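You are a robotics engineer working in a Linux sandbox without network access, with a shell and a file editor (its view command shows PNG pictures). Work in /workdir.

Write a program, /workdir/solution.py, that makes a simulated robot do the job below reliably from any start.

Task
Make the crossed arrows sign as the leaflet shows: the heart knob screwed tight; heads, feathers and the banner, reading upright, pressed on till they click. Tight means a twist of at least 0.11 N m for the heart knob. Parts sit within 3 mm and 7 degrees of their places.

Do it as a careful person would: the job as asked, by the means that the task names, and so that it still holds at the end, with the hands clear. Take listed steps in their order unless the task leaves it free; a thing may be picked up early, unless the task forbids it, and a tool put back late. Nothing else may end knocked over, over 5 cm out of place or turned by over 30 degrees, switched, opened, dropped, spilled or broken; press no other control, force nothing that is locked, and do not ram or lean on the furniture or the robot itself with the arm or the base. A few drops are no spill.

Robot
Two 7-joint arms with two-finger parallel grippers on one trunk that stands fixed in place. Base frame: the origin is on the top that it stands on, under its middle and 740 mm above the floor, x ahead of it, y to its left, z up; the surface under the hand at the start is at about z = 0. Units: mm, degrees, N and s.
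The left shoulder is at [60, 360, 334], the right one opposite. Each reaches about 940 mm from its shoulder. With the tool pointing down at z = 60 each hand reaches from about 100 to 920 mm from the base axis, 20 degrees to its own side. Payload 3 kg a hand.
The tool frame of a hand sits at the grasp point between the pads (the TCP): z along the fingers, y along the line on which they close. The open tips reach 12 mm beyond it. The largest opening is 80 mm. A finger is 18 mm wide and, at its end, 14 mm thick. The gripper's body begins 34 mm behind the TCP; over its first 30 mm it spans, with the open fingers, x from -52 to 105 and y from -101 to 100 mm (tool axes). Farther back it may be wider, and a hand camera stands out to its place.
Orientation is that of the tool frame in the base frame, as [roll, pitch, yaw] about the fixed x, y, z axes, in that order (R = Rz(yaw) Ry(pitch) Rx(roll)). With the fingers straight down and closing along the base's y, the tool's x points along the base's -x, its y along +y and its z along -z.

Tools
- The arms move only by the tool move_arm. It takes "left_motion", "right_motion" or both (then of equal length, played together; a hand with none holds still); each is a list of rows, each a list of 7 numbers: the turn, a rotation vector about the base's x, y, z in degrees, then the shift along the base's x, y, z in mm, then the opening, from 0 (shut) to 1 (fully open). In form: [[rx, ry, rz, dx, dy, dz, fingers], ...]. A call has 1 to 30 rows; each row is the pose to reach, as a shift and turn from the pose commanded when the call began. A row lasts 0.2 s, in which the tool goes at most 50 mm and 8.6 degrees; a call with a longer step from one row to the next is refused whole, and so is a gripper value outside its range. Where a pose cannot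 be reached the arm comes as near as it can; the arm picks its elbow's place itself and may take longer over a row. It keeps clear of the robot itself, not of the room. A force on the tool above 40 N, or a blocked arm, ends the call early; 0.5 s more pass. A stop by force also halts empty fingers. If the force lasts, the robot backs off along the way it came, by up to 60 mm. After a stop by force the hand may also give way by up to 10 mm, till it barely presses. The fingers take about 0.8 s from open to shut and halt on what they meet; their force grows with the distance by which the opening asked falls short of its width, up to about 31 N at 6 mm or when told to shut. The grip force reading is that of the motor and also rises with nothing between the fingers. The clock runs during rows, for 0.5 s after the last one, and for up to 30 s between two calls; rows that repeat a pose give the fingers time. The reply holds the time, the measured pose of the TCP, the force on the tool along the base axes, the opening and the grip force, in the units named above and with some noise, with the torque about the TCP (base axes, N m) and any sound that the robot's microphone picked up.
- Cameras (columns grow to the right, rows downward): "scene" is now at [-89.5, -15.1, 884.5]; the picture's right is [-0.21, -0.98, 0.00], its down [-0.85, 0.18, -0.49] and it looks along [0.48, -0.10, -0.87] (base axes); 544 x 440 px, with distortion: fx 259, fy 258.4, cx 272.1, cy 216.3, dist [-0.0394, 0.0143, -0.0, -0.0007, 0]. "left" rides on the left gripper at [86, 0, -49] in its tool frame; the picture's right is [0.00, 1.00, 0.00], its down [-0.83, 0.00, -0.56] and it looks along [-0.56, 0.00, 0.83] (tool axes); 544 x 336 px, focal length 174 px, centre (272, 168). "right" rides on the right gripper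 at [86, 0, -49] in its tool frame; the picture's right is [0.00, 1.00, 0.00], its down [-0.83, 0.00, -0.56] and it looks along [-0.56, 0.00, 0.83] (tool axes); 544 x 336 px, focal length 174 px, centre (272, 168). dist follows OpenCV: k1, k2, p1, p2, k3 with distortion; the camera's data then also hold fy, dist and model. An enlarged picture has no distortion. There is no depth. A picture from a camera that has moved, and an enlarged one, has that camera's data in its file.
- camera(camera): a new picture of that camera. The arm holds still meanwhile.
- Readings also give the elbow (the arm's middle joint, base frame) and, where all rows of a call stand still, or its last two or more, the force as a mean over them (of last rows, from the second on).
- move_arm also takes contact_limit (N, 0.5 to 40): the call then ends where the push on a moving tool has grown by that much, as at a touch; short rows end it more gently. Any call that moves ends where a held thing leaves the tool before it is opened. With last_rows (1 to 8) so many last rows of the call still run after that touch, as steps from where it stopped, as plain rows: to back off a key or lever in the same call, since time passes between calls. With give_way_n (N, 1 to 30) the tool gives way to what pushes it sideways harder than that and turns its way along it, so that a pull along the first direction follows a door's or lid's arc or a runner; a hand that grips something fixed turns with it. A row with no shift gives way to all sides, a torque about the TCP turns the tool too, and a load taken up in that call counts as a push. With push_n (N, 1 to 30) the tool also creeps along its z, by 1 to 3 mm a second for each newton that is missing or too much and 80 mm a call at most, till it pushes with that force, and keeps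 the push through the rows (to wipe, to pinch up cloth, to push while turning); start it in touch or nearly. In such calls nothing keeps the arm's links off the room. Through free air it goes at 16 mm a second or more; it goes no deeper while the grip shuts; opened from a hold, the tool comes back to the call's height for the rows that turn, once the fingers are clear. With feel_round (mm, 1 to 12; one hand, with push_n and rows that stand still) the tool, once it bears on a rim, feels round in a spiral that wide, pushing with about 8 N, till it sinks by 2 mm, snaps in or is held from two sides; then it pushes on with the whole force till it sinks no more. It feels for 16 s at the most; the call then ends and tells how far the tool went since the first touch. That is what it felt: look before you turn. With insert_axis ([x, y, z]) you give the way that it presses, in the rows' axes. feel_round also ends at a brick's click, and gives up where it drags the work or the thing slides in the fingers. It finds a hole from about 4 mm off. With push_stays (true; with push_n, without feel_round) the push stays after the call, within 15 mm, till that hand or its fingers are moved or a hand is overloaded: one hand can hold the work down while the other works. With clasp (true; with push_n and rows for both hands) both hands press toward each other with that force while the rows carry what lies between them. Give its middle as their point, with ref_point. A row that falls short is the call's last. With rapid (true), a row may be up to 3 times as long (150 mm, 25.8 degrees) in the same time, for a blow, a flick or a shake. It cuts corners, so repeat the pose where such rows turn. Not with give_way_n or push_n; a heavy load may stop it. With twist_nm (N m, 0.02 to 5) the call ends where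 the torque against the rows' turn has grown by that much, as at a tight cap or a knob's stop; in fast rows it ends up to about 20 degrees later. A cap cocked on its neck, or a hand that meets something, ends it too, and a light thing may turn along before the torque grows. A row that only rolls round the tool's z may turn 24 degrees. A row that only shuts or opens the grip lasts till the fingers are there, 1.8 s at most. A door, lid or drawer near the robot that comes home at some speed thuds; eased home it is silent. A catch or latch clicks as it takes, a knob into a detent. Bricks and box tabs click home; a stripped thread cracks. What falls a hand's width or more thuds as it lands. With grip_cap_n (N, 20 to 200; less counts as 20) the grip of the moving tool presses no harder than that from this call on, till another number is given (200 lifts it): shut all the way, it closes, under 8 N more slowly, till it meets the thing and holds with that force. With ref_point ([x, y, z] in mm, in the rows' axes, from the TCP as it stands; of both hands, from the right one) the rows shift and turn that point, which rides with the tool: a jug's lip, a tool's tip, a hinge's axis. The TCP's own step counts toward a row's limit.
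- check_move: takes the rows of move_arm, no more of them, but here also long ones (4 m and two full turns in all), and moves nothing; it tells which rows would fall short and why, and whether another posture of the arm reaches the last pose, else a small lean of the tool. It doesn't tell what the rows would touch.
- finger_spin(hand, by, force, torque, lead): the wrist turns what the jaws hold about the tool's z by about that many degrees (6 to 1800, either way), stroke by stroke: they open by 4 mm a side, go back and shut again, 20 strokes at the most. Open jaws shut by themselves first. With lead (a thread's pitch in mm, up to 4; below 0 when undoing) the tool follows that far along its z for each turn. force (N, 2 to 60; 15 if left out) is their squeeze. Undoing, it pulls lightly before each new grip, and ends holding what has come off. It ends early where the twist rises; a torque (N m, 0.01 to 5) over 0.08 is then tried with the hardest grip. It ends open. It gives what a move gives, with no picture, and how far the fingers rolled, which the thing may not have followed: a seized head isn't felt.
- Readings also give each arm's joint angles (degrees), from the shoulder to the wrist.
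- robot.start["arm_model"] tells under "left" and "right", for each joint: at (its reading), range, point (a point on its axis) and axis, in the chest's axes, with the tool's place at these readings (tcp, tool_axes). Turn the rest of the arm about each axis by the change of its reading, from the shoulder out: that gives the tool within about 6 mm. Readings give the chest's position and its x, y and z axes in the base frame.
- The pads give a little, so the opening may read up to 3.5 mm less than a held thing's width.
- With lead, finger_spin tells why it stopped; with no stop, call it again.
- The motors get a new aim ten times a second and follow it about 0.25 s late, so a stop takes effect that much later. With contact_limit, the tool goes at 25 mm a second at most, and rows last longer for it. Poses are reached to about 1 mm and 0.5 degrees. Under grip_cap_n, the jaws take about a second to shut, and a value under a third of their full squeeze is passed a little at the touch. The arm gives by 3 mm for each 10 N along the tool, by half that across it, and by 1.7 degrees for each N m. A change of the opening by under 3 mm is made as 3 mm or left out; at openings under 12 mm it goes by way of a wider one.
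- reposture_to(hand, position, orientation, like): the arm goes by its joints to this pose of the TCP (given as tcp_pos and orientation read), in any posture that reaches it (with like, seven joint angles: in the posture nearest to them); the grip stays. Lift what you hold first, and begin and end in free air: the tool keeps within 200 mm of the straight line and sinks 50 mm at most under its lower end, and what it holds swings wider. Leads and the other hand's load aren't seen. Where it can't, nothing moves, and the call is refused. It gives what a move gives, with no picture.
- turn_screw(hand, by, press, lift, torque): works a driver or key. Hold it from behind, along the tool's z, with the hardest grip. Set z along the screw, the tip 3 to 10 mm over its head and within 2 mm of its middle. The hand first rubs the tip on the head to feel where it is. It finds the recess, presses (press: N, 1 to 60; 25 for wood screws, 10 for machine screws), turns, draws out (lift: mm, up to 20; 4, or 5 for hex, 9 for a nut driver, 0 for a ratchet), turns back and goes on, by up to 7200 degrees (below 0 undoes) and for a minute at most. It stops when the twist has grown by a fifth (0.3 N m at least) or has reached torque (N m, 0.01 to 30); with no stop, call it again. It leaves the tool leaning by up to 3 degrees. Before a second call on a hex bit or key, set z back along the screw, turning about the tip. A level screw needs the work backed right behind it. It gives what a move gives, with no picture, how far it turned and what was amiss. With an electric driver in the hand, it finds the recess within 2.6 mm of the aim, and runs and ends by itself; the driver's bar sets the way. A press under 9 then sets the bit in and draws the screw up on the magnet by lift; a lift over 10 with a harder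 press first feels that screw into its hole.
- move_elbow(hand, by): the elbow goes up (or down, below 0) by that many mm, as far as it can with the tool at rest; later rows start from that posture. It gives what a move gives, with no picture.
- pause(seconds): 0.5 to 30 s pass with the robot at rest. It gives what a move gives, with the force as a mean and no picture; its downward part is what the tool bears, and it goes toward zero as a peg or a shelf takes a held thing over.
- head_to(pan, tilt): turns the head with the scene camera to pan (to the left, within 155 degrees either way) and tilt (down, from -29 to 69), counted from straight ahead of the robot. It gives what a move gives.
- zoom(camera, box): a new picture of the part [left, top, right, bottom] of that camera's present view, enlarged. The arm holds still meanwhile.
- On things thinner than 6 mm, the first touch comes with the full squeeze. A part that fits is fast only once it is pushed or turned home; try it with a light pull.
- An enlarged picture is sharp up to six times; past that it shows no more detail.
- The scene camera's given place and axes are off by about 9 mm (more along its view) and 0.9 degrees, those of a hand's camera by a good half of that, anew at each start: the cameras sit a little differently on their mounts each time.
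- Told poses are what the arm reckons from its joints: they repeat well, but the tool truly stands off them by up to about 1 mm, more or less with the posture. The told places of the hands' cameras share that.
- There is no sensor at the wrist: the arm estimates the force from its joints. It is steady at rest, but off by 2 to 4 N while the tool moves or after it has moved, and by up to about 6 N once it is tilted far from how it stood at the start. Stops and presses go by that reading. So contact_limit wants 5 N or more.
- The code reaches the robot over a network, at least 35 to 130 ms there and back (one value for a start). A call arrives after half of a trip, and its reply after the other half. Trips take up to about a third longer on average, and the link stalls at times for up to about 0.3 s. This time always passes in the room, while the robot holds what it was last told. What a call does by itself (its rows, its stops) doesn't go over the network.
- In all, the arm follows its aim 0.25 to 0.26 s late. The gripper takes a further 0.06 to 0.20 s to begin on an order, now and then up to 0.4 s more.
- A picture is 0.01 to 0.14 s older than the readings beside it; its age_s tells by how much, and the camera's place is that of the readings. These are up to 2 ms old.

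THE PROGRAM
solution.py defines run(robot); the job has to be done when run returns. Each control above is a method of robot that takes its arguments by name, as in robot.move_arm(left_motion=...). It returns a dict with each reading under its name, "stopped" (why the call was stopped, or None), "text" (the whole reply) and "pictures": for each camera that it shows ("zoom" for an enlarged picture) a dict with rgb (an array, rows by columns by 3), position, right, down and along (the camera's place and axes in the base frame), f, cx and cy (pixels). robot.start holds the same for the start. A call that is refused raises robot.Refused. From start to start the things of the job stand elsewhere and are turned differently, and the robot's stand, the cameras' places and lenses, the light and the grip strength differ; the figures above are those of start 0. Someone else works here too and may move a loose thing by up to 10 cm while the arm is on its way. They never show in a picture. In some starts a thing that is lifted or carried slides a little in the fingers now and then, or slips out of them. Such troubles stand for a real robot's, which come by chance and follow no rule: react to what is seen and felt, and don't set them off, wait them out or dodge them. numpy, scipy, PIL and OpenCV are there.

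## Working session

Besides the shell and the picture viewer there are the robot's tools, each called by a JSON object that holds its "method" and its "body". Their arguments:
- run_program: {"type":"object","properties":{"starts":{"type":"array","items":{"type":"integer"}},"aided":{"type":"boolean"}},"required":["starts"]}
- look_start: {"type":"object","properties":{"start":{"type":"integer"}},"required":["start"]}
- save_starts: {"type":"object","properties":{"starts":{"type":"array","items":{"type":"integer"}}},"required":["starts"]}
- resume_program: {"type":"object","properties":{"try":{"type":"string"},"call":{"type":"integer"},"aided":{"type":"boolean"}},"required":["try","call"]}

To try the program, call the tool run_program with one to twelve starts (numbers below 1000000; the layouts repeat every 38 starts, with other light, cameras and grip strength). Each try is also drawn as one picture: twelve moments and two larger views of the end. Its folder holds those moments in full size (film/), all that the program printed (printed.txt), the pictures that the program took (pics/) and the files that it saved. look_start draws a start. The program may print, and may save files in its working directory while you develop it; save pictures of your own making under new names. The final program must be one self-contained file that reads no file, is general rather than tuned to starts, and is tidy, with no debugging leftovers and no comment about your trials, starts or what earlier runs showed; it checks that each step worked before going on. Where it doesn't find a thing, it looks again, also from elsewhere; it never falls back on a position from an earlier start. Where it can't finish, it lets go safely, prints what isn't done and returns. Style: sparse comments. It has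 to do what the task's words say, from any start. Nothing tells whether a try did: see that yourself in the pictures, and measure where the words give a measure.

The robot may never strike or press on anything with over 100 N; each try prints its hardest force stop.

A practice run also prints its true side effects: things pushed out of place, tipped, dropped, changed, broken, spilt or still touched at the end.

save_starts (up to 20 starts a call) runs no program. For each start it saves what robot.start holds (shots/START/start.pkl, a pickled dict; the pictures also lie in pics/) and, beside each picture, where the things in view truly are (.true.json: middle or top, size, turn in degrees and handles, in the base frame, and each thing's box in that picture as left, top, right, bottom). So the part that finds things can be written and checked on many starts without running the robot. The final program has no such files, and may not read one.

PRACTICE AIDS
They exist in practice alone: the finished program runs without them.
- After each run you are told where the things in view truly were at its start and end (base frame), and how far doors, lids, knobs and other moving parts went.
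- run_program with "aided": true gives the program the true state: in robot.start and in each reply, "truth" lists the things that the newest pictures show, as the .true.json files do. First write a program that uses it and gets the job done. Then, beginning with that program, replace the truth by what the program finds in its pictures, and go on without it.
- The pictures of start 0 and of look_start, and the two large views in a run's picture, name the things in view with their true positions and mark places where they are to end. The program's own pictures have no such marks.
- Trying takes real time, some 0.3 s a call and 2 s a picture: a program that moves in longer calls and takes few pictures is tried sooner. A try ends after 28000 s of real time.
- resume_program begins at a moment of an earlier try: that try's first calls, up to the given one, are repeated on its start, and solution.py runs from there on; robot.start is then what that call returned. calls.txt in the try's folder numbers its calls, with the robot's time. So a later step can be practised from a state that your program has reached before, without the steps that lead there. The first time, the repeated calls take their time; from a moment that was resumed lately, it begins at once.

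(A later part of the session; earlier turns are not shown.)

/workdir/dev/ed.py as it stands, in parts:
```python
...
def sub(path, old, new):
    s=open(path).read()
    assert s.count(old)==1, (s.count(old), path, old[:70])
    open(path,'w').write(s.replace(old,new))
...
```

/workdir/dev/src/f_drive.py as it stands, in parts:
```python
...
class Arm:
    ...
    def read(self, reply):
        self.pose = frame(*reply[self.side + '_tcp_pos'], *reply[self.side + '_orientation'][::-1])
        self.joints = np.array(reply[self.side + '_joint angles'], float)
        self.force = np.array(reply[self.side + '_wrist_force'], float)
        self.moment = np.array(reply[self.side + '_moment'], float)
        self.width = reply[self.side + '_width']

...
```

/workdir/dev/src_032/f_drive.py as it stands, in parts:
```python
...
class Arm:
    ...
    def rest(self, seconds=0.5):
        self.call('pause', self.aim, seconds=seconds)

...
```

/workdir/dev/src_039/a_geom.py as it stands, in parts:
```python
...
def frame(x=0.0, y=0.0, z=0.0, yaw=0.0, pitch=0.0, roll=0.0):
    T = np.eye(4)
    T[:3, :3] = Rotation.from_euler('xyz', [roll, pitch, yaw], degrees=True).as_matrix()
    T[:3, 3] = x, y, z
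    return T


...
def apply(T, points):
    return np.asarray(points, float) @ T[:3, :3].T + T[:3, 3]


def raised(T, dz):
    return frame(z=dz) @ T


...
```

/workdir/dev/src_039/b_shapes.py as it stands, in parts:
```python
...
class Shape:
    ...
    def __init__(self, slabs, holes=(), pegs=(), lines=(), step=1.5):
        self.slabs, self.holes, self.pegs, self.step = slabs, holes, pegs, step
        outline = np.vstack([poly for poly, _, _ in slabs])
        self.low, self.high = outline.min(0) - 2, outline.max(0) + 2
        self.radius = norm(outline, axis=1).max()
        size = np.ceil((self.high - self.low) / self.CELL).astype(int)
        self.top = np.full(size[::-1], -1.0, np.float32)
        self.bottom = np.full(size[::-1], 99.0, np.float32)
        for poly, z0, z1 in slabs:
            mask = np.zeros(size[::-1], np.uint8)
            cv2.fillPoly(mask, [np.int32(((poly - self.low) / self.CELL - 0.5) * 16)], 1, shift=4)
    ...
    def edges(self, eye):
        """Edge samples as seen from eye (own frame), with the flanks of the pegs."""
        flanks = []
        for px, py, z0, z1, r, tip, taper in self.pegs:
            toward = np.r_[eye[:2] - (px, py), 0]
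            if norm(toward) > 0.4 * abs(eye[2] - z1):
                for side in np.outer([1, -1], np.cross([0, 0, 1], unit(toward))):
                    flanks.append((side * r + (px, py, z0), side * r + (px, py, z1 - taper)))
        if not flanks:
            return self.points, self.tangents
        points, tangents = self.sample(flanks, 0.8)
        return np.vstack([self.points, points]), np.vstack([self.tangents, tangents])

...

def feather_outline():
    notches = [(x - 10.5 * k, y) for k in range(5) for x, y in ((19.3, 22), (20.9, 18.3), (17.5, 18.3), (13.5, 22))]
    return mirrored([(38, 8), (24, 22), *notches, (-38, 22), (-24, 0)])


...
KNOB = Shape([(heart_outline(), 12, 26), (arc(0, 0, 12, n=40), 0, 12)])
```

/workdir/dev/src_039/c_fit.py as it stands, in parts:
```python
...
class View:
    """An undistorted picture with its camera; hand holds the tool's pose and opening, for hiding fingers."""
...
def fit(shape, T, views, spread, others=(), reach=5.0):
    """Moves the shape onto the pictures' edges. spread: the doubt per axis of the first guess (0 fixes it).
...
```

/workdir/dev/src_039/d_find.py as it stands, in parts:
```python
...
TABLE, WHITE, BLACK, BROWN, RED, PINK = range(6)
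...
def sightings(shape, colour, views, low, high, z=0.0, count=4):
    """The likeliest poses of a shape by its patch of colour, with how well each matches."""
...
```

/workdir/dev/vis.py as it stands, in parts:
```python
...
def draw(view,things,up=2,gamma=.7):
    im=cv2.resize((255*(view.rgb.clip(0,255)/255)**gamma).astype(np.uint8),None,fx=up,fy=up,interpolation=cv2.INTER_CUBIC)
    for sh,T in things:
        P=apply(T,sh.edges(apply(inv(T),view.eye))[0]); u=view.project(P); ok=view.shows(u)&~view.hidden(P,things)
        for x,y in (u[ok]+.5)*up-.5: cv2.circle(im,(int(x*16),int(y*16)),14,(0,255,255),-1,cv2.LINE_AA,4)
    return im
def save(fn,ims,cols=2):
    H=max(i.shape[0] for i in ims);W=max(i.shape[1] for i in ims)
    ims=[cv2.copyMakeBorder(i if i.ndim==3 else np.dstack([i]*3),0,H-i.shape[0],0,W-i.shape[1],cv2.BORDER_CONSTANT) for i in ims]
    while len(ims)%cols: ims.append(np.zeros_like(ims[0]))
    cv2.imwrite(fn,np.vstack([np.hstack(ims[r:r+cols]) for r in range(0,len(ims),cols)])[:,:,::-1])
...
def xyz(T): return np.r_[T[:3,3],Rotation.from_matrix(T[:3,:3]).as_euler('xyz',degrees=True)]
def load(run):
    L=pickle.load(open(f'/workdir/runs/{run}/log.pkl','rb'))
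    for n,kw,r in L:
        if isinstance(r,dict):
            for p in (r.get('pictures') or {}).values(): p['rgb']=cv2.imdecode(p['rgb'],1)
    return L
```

```bash
cd /workdir; cat dev/dbg.py; cat dev/pk.py; cat dev/vis.py; cat dev/rp.py; grep -n "held thing left" runs/044_start1033/calls.txt | head; sed -n 1,5p runs/044_start1033/calls.txt | cut -c1-200
```

```text
# ---- debugging hooks (development only)
import pickle as _pk, time as _tm, traceback as _tb
LOG = []; QUIET = False
class Spy:
    def __init__(s, robot):
        s._r = robot; s.start = robot.start; s.Refused = robot.Refused; s.truth = {t['name']: t for t in robot.start.get('truth', [])}; s.n = 0
        LOG.append(('start', {}, robot.start))
    def __getattr__(s, name):
        def f(**kw):
            s.n += 1
            try: r = getattr(s._r, name)(**kw)
            except s.Refused as e:
                LOG.append((name, kw, str(e))); QUIET or print('   REFUSED', s.n, name, np.round(kw.get('position', 0)), np.round(kw.get('like', 0)), str(e)[:150]); raise
            LOG.append((name, kw, r))
            for t in r.get('truth', []): s.truth[t['name']] = t
            if r.get('stopped') and not any(k in kw for k in ('twist_nm', 'contact_limit')): print('   STOP', s.n, name, r['stopped'][:150])
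            for k in r:
                if any(w in k for w in ('sound', 'hear', 'mic')): print('   SOUND', s.n, k, r[k])
            for line in r.get('text', '').splitlines():
                if any(w in line.lower() for w in ('click', 'thud', 'crack', 'sound', 'heard')): print('   TEXT', s.n, line[:160])
            return r
        return f
def dump():
    out = []
    for n, kw, r in LOG:
        if isinstance(r, dict) and r.get('pictures'):
            r = dict(r, pictures={k: dict(p, rgb=cv2.imencode('.png', np.asarray(p['rgb']))[1]) for k, p in r['pictures'].items()})
        out.append((n, kw, r))
    _pk.dump(out, open('log.pkl', 'wb'))
np.set_printoptions(precision=1, suppress=True, linewidth=200)
def xyz(T): return np.r_[T[:3,3],Rotation.from_matrix(T[:3,:3]).as_euler('xyz',degrees=True)]
FITS = []; _SHAPES = [SIGN, *SHAFTS, HEAD, FEATHER, BANNER, KNOB, *[s for f in FALLEN.values() for s in f.values()]]
_vi = View.__init__
def _init(s, *a, **k): _vi(s, *a, **k); s.call = len(LOG) - 1
View.__init__ = _init
_fit = fit
def fit(shape, T, views, spread, others=(), reach=5.0):
    out = _fit(shape, T, views, spread, others, reach)
    FITS.append((len(LOG) - 1, _SHAPES.index(shape), T, [(v.call, v.pose, v.hand, v.table) for v in views], spread, [(_SHAPES.index(s), P) for s, P in others], reach, *out))
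    return out
_dump = dump
def dump(): _dump(); _pk.dump(FITS, open('fits.pkl', 'wb'))
# pk.py run cols scale call...  : montage of the pictures of these calls (negative: from the end)
from vis import *
L=load(sys.argv[1]); P=[(i,next(iter(r['pictures'].values()))['rgb']) for i,(n,kw,r) in enumerate(L) if n in('camera','zoom') and isinstance(r,dict)]
if len(sys.argv)<3: print([i for i,_ in P]); sys.exit()
ims=[]
for c in map(int,sys.argv[4:]):
    i,im=P[c] if c<0 else min(P,key=lambda p:abs(p[0]-c)); im=(255*(im/255.)**.75).astype(np.uint8); s=float(sys.argv[3]); im=cv2.resize(im,None,fx=s,fy=s,interpolation=cv2.INTER_CUBIC if s>1 else cv2.INTER_AREA); cv2.putText(im,str(i),(3,14),0,.5,(255,255,0),1); ims.append(im)
save('dev/v.png',ims,int(sys.argv[2]))
import sys,pickle,glob,json,os
os.chdir("/workdir")
sys.path.insert(0,'/workdir/dev')
exec(''.join(open(f).read() for f in sorted(glob.glob('/workdir/dev/src/[a-z]_*.py'))))
np.set_printoptions(precision=2,suppress=True,linewidth=170)
WHITE_SHAFT,BROWN_SHAFT=SHAFTS
SH={'round sign':SIGN,'white arrow shaft':WHITE_SHAFT,'brown arrow shaft':BROWN_SHAFT,'white arrow head':HEAD,'brown arrow head':HEAD,'white arrow feather':FEATHER,'brown arrow feather':FEATHER,'heart knob':KNOB,'word banner':BANNER}
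def toolpose(r,h):
    o=r[h+'_orientation']; return frame(*r[h+'_tcp_pos'],o[2],o[1],o[0])
def draw(view,things,up=2,gamma=.7):
    im=cv2.resize((255*(view.rgb.clip(0,255)/255)**gamma).astype(np.uint8),None,fx=up,fy=up,interpolation=cv2.INTER_CUBIC)
    for sh,T in things:
        P=apply(T,sh.edges(apply(inv(T),view.eye))[0]); u=view.project(P); ok=view.shows(u)&~view.hidden(P,things)
        for x,y in (u[ok]+.5)*up-.5: cv2.circle(im,(int(x*16),int(y*16)),14,(0,255,255),-1,cv2.LINE_AA,4)
    return im
def save(fn,ims,cols=2):
    H=max(i.shape[0] for i in ims);W=max(i.shape[1] for i in ims)
    ims=[cv2.copyMakeBorder(i if i.ndim==3 else np.dstack([i]*3),0,H-i.shape[0],0,W-i.shape[1],cv2.BORDER_CONSTANT) for i in ims]
    while len(ims)%cols: ims.append(np.zeros_like(ims[0]))
    cv2.imwrite(fn,np.vstack([np.hstack(ims[r:r+cols]) for r in range(0,len(ims),cols)])[:,:,::-1])
def rectify(view,T,z,x0,x1,y0,y1,s,gamma=.7,step=5):
    x,y=np.meshgrid(x0+(np.arange(int((x1-x0)*s))+.5)/s,y1-(np.arange(int((y1-y0)*s))+.5)/s)
    u=view.project(apply(T,np.stack([x,y,0*x+z],-1))).astype(np.float32)
    im=(255*(cv2.remap(view.rgb,u,None,cv2.INTER_CUBIC).clip(0,255)/255)**gamma).astype(np.uint8); o=im.copy()
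    for a in np.arange(-200,201,step):
        X=int((a-x0)*s); Y=int((y1-a)*s); c=(0,255,255) if a%(2*step)==0 else (0,120,255)
        cv2.line(o,(X,0),(X,im.shape[0]),c,1); cv2.line(o,(0,Y),(im.shape[1],Y),c,1)
    im=cv2.addWeighted(im,.75,o,.25,0)
    for a in np.arange(-200,201,2*step):
        cv2.putText(im,str(a),(int((a-x0)*s)+1,10),0,.4,(255,255,0),1); cv2.putText(im,str(a),(0,int((y1-a)*s)-1),0,.4,(255,255,0),1)
    return im
def xyz(T): return np.r_[T[:3,3],Rotation.from_matrix(T[:3,:3]).as_euler('xyz',degrees=True)]
def load(run):
    L=pickle.load(open(f'/workdir/runs/{run}/log.pkl','rb'))
    for n,kw,r in L:
        if isinstance(r,dict):
            for p in (r.get('pictures') or {}).values(): p['rgb']=cv2.imdecode(p['rgb'],1)
    return L
# rp.py: job=upto(run, call): replays a run's own build up to a call
import sys,os,pickle,cv2,numpy as np,runpy,io,contextlib
class Halt(BaseException): pass
def upto(run,call):
    L=pickle.load(open(f'/workdir/runs/{run}/log.pkl','rb'))
    for n,kw,r in L:
        if isinstance(r,dict):
            for p in (r.get('pictures') or {}).values(): p['rgb']=cv2.imdecode(p['rgb'],1)
    class Robot:
        class Refused(Exception): pass
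        start=L[0][2]; i=0
        def __getattr__(s,name):
            def f(**kw):
                s.i+=1; n,k,r=L[s.i]
                if s.i==call: raise Halt()
                assert n==name,('diverged',s.i,n,name)
                if isinstance(r,str): raise s.Refused(r)
                return r
            return f
    g={}; exec(compile(open(f'/workdir/runs/{run}/solution.py').read(),'solution.py','exec'),g)
    job=g["Job"](g["Spy"](Robot())); tb=None
    try:
        with contextlib.redirect_stdout(io.StringIO()): job.work()
    except Halt as h: tb=h.__traceback__
    frames={}
    while tb: frames[tb.tb_frame.f_code.co_name]=tb.tb_frame.f_locals; tb=tb.tb_next
    return job,g,L,frames
1 4.6 s reposture_to
2 6.8 s reposture_to
3 8.7 s reposture_to
4 10.2 s head_to
5 10.3 s camera
```

View /workdir/runs/044_start1033/film.png

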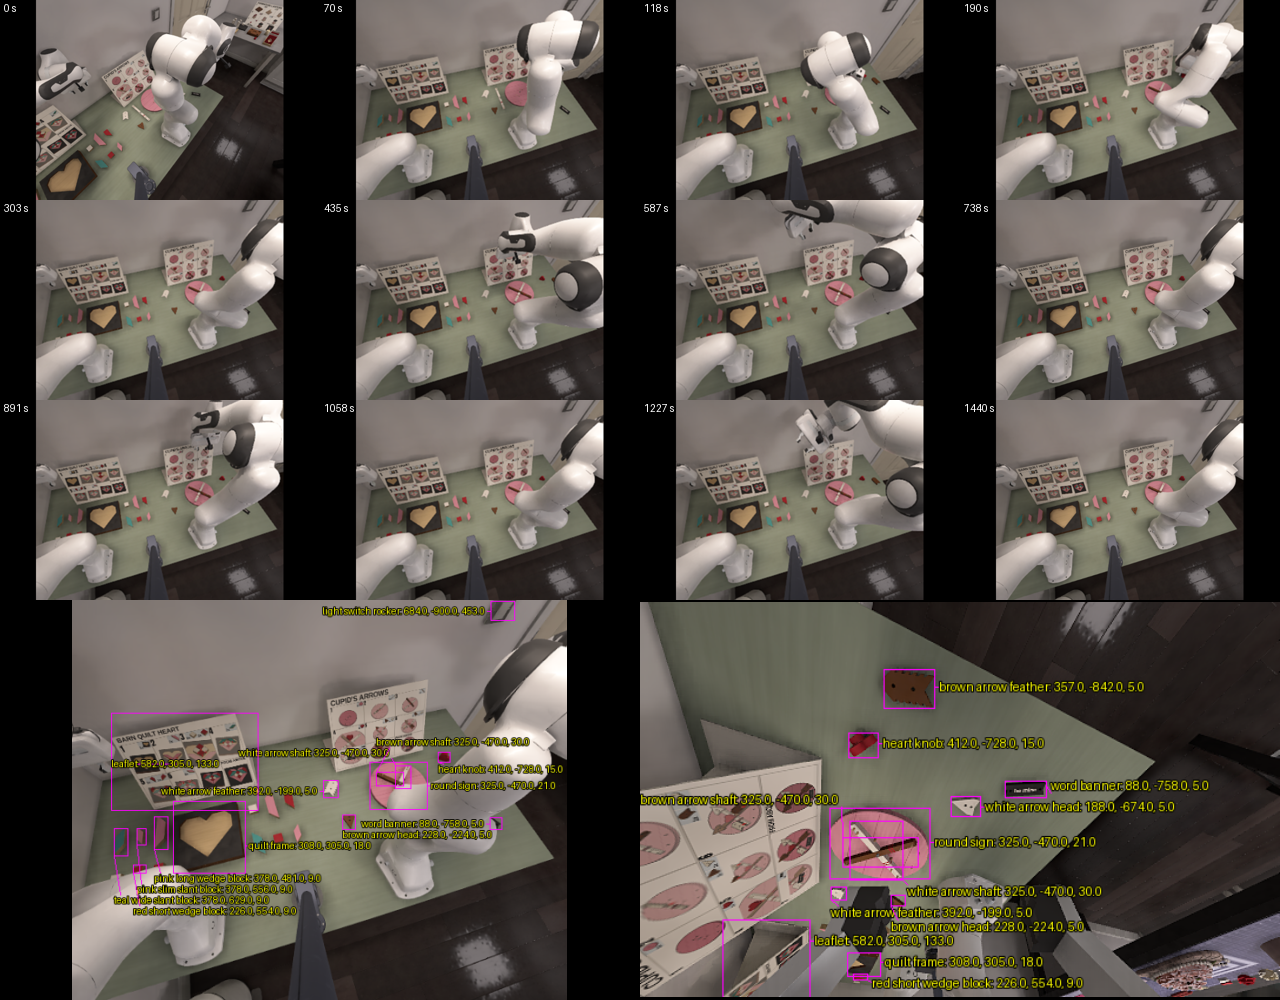

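```bash
cd /workdir; grep -n "camera\|zoom" runs/044_start1033/calls.txt | awk '{print $1,$2,$4}' | sed -n 40,90p | tr '\n' ';'; ls runs/044_start1033/pics | grep png | sed -n 40,90p | tr '\n' ' '; cat runs/044_start1033/pics/$(ls runs/044_start1033/pics | grep json | sed -n 70p)
```

```text
88:88 126.1 camera;89:89 126.7 zoom;93:93 130.8 zoom;108:108 149.4 camera;109:109 149.7 camera;110:110 149.8 zoom;112:112 151.3 camera;113:113 151.4 zoom;136:136 173.5 camera;137:137 173.6 zoom;140:140 180.6 camera;141:141 180.9 zoom;145:145 185.2 zoom;156:156 196.1 camera;158:158 197.3 camera;170:170 215.5 camera;171:171 215.8 zoom;172:172 216.6 zoom;174:174 221.5 camera;175:175 222.3 zoom;176:176 222.5 zoom;178:178 228.8 camera;179:179 229.2 zoom;180:180 230.1 zoom;182:182 238.3 camera;183:183 238.8 zoom;184:184 240.2 zoom;185:185 242.2 zoom;188:188 248.1 camera;189:189 248.2 zoom;190:190 248.3 zoom;191:191 248.4 zoom;192:192 248.6 zoom;193:193 248.7 zoom;194:194 248.8 zoom;195:195 249.0 zoom;196:196 249.1 zoom;198:198 261.4 camera;199:199 261.7 zoom;200:200 262.9 zoom;201:201 263.1 zoom;203:203 267.9 camera;204:204 268.8 zoom;205:205 269.0 zoom;206:206 272.0 zoom;208:208 281.3 camera;209:209 281.7 zoom;210:210 283.0 zoom;211:211 286.2 zoom;213:213 293.7 camera;214:214 294.1 zoom;077_zoom.png 098_right.png 099_zoom.png 104_right.png 105_zoom.png 109_zoom.png 126_right.png 127_right.png 128_zoom.png 130_right.png 131_zoom.png 157_right.png 158_zoom.png 162_right.png 163_zoom.png 167_zoom.png 179_right.png 181_right.png 195_right.png 196_zoom.png 197_zoom.png 199_right.png 200_zoom.png 201_zoom.png 204_right.png 205_zoom.png 206_zoom.png 208_right.png 209_zoom.png 210_zoom.png 211_zoom.png 215_scene.png 216_zoom.png 217_zoom.png 218_zoom.png 219_zoom.png 220_zoom.png 221_zoom.png 222_zoom.png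 223_zoom.png 226_right.png 227_zoom.png 228_zoom.png 229_zoom.png 231_right.png 232_zoom.png 233_zoom.png 234_zoom.png 237_right.png 238_zoom.png 239_zoom.png {"position": [405.7, -840.5, 239.2], "right": [-0.8685, -0.4958, 0.0013], "down": [-0.4105, 0.7203, 0.5591], "along": [-0.2782, 0.4851, -0.829], "f": 990.7, "cx": 519.7, "cy": 358.8, "age_s": 0.056}
```

```bash
cd /workdir; python3 - <<'P'
import cv2,numpy as np
ims=[cv2.imread(f'runs/044_start1033/pics/{n}.png') for n in '163_zoom 167_zoom 196_zoom 200_zoom 205_zoom 209_zoom'.split()]
ims=[(255*(i/255.)**.7).astype(np.uint8) for i in ims]
cv2.imwrite('dev/v.png',np.vstack([np.hstack(ims[:3]),np.hstack(ims[3:])]))
P
```

```text
(no output)
```

View /workdir/dev/v.png

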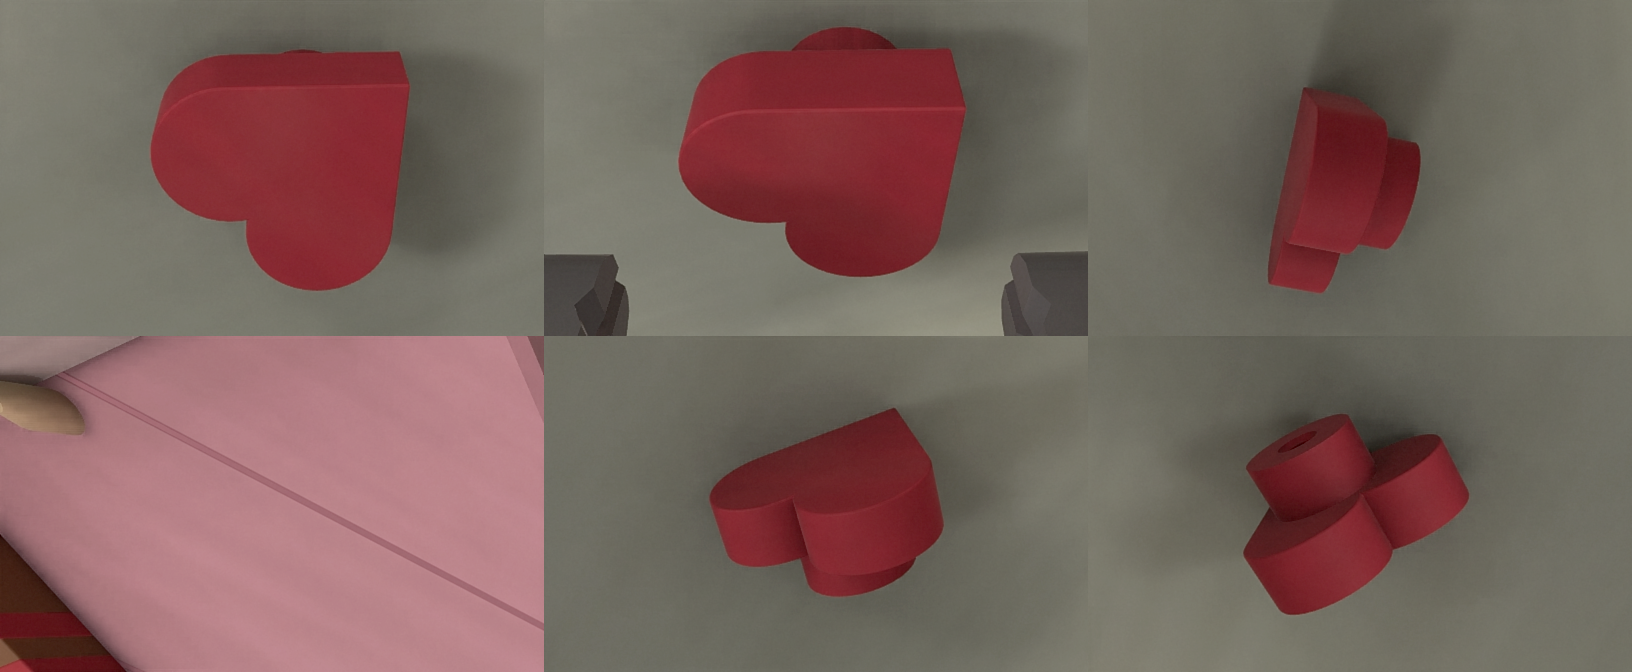

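```bash
cd /workdir; cp -r dev/src dev/src_044; cat dev/ed.py; python3 - <<'P'
exec(open('dev/ed.py').read())
sub(B,"""        self.slabs, self.holes, self.pegs, self.step = slabs, holes, pegs, step
""","""        self.slabs, self.pegs, self.step = slabs, pegs, step
""")
sub(B,"for px, py, z0, z1, r, tip, taper in self.pegs:","for px, py, z0, z1, r, _, taper in self.pegs:")
sub(B,"""def feather_outline():""",'''class Fallen(Shape):
    """A shaft on its side. righting rolls it over its far edge till it is past its balance."""

    def __init__(self, side, *arguments, **options):
        super().__init__(*arguments, **options)
        self.righting = [frame(0, -7 * side, angle / 40, roll=side * angle) @ frame(0, 7 * side) for angle in range(0, 57, 8)]


class Tipped(Shape):
    """A shape tipped by an angle toward one of its sides, which then faces along x. righting turns it back."""

    def __init__(self, shape, bearing, angle):
        def resting(pitch, gap=0.0):
            T = frame(pitch=pitch) @ frame(0, 0, -19, -bearing)
            return raised(T, gap - apply(T, shape.corners)[:, 2].min())

        self.shape, self.rest, self.turn = shape, resting(angle), min(angle - 12, 72)
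        self.corners = apply(self.rest, shape.corners)
        super().__init__([(self.corners[:, :2], 0, 1)])
        self.points, self.tangents = apply(self.rest, shape.points), shape.tangents @ self.rest[:3, :3].T
        self.corners, self.slab_edges = apply(self.rest, shape.corners), shape.slab_edges
        rows, columns, z = np.indices((*self.top.shape, 45))
        solid = self.contains(np.stack([self.low[0] + columns * self.CELL, self.low[1] + rows * self.CELL, z], -1))
        self.top = np.where(solid, z, -1.0).max(2)
        self.height = self.top.max() + 1
        steps = zip(np.linspace(angle, angle - self.turn, 7), (0, 3, 4, 4, 4, 3, 0.5))
        self.righting = [resting(*step) @ inv(self.rest) for step in steps]

    def contains(self, points):
        return self.shape.contains(apply(inv(self.rest), points))


def feather_outline():''')
P
cat > dev/t90.py <<'P'
from vis import *
import time
F={k:Tipped(KNOB,*k) for k in [(-44,68.6),(224,68.6),(90,53.6),(-44,90),(224,90),(90,90),(-44,180)]}
for k,f in F.items(): print(k,f.low,f.high,f.height,f.radius,f.corners[:,2].max())
def pic(n):
    d=json.load(open(f'runs/044_start1033/pics/{n}.json')); d['rgb']=cv2.imread(f'runs/044_start1033/pics/{n}.png')[:,:,::-1].copy(); return d
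ims=[]
for w,z in (('195_right','196_zoom'),('204_right','205_zoom'),('208_right','209_zoom')):
    W=View(pic(w)); Z=View(pic(z),W.table)
    S=sightings(KNOB,RED,[W],np.array([300,-840]),np.array([520,-620]))
    print(w,[(xyz(g)[[0,1,5]],round(p,2)) for g,p in S])
    if not S: continue
    g=S[0][0]; t0=time.time(); R=[]
    for k,f in [(0,KNOB),*F.items()]:
        o=sorted((fit(f,g@frame(yaw=t),[Z],(10,10,4,1,1,10),(),7) for t in range(0,360,30)),key=second)
        R.append((o[-1][1],k,f,o[-1][0])); print('  ',k,[round(s,2) for _,s in o[-3:]],xyz(o[-1][0]))
    print(time.time()-t0)
    b=max(R,key=first); ims.append(draw(Z,[(b[2],b[3])],1))
save('dev/v.png',ims,3)
P
cd dev; python3 t90.py
```

```text
A='dev/src/a_geom.py'; B='dev/src/b_shapes.py'; C='dev/src/c_fit.py'; D='dev/src/d_find.py'; E='dev/src/e_arm.py'; F='dev/src/f_drive.py'; G='dev/src/g_look.py'; H='dev/src/h_job.py'
def sub(path, old, new):
    s=open(path).read()
    assert s.count(old)==1, (s.count(old), path, old[:70])
    open(path,'w').write(s.replace(old,new))
def cut(path, first, upto, new):
    s=open(path).read()
    assert s.count(first)==1, (s.count(first), first)
    a=s.index(first); b=len(s) if upto is None else s.index(upto,a+1)
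    open(path,'w').write(s[:a]+new+s[b:])
(-44, 68.6) [-24.07 -19.32] [14.62 28.8 ] 45.0 27.961984188986772 45.71437512552079
(224, 68.6) [-24.07 -28.8 ] [14.62 19.32] 45.0 27.961984188986772 45.71437512552079
(90, 53.6) [-24.41 -26.99] [20.01 26.99] 44.0 27.36607519654824 44.479039307175874
(-44, 90) [-21.   -19.32] [ 9.  28.8] 44.0 27.696508435278734 43.612960096465
(224, 90) [-21.  -28.8] [ 9.   19.32] 44.0 27.696508435278734 43.612960096465
(90, 90) [-21.   -26.99] [ 9.   26.99] 45.0 25.955550035624864 44.93906526991115
(-44, 180) [-18.73 -19.32] [28.89 28.8 ] 26.0 27.17953255660764 26.000000000000004
195_right [(array([ 415. , -727.5,   60. ]), np.float32(0.74))]
   0 [np.float64(0.52), np.float64(0.53), np.float64(0.58)] [ 415.64 -726.73   -4.26    3.26    2.98 -174.79]
   (-44, 68.6) [np.float64(0.43), np.float64(0.44), np.float64(0.46)] [ 412.16 -728.86   10.17    2.79   -4.46 -128.87]
   (224, 68.6) [np.float64(0.41), np.float64(0.48), np.float64(0.53)] [ 419.31 -724.93  -13.14   -6.66   -1.46   50.15]
   (90, 53.6) [np.float64(0.35), np.float64(0.35), np.float64(0.35)] [ 412.04 -724.29   -3.61    1.57   -0.06  163.81]
   (-44, 90) [np.float64(0.43), np.float64(0.47), np.float64(1.0)] [ 409.05 -717.48   12.55   -0.91    0.08  141.46]
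   (224, 90) [np.float64(0.35), np.float64(0.37), np.float64(0.45)] [ 409.78 -722.81    2.48   -0.44    2.06  125.91]
   (90, 90) [np.float64(0.32), np.float64(0.45), np.float64(0.63)] [ 408.99 -718.52    5.35    0.74   -1.43  140.89]
   (-44, 180) [np.float64(0.38), np.float64(0.43), np.float64(0.43)] [ 414.82 -726.53    6.24    4.4    -0.72 -131.24]
3.7195847034454346
204_right [(array([ 407.5, -722.5,  180. ]), np.float32(0.89))]
   0 [np.float64(0.41), np.float64(0.47), np.float64(0.48)] [ 416.22 -720.91   -6.73   -0.52   -0.11  -82.8 ]
   (-44, 68.6) [np.float64(0.4), np.float64(0.47), np.float64(0.51)] [ 405.68 -720.91   11.53   -1.42    0.95  141.68]
   (224, 68.6) [np.float64(0.4), np.float64(0.42), np.float64(0.59)] [ 407.   -724.61    0.02    1.02   -1.67 -109.04]
   (90, 53.6) [np.float64(0.36), np.float64(0.39), np.float64(0.44)] [ 406.54 -724.3    14.01    0.36   -4.12  -87.71]
   (-44, 90) [np.float64(0.46), np.float64(0.98), np.float64(0.98)] [ 402.46 -718.65   12.02   -0.54    0.06  141.39]
   (224, 90) [np.float64(0.52), np.float64(0.67), np.float64(0.69)] [ 402.58 -718.7    11.65    0.46    0.05  -38.61]
   (90, 90) [np.float64(0.39), np.float64(0.45), np.float64(0.46)] [ 411.6  -719.41    1.     -2.3     2.98   26.44]
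   (-44, 180) [np.float64(0.39), np.float64(0.43), np.float64(0.46)] [ 414.39 -719.67    4.6    -0.18    0.36   58.5 ]
4.036743879318237
208_right [(array([ 415. , -727.5,   60. ]), np.float32(0.86))]
   0 [np.float64(0.41), np.float64(0.43), np.float64(0.48)] [ 410.99 -728.28   -2.42    0.86   -1.21   93.01]
   (-44, 68.6) [np.float64(0.43), np.float64(0.43), np.float64(0.49)] [ 422.12 -728.18    5.49    0.5    -0.91  -55.9 ]
   (224, 68.6) [np.float64(0.44), np.float64(0.44), np.float64(0.54)] [ 409.22 -729.63    2.16    0.21    5.38  137.37]
   (90, 53.6) [np.float64(0.45), np.float64(0.49), np.float64(0.53)] [ 417.38 -723.     -3.32   -1.24   -0.7    26.72]
   (-44, 90) [np.float64(0.42), np.float64(0.98), np.float64(0.98)] [ 412.11 -729.29   11.69   -0.34    0.4   141.54]
   (224, 90) [np.float64(0.45), np.float64(0.48), np.float64(0.63)] [ 412.08 -728.75   10.69    0.23   -0.43  -38.48]
   (90, 90) [np.float64(0.43), np.float64(0.46), np.float64(0.46)] [ 411.85 -730.51   11.11   -1.34    0.05  138.95]
   (-44, 180) [np.float64(0.36), np.float64(0.36), np.float64(0.36)] [ 405.39 -726.57   -3.53    0.77    1.13   33.08]
3.8802871704101562
```

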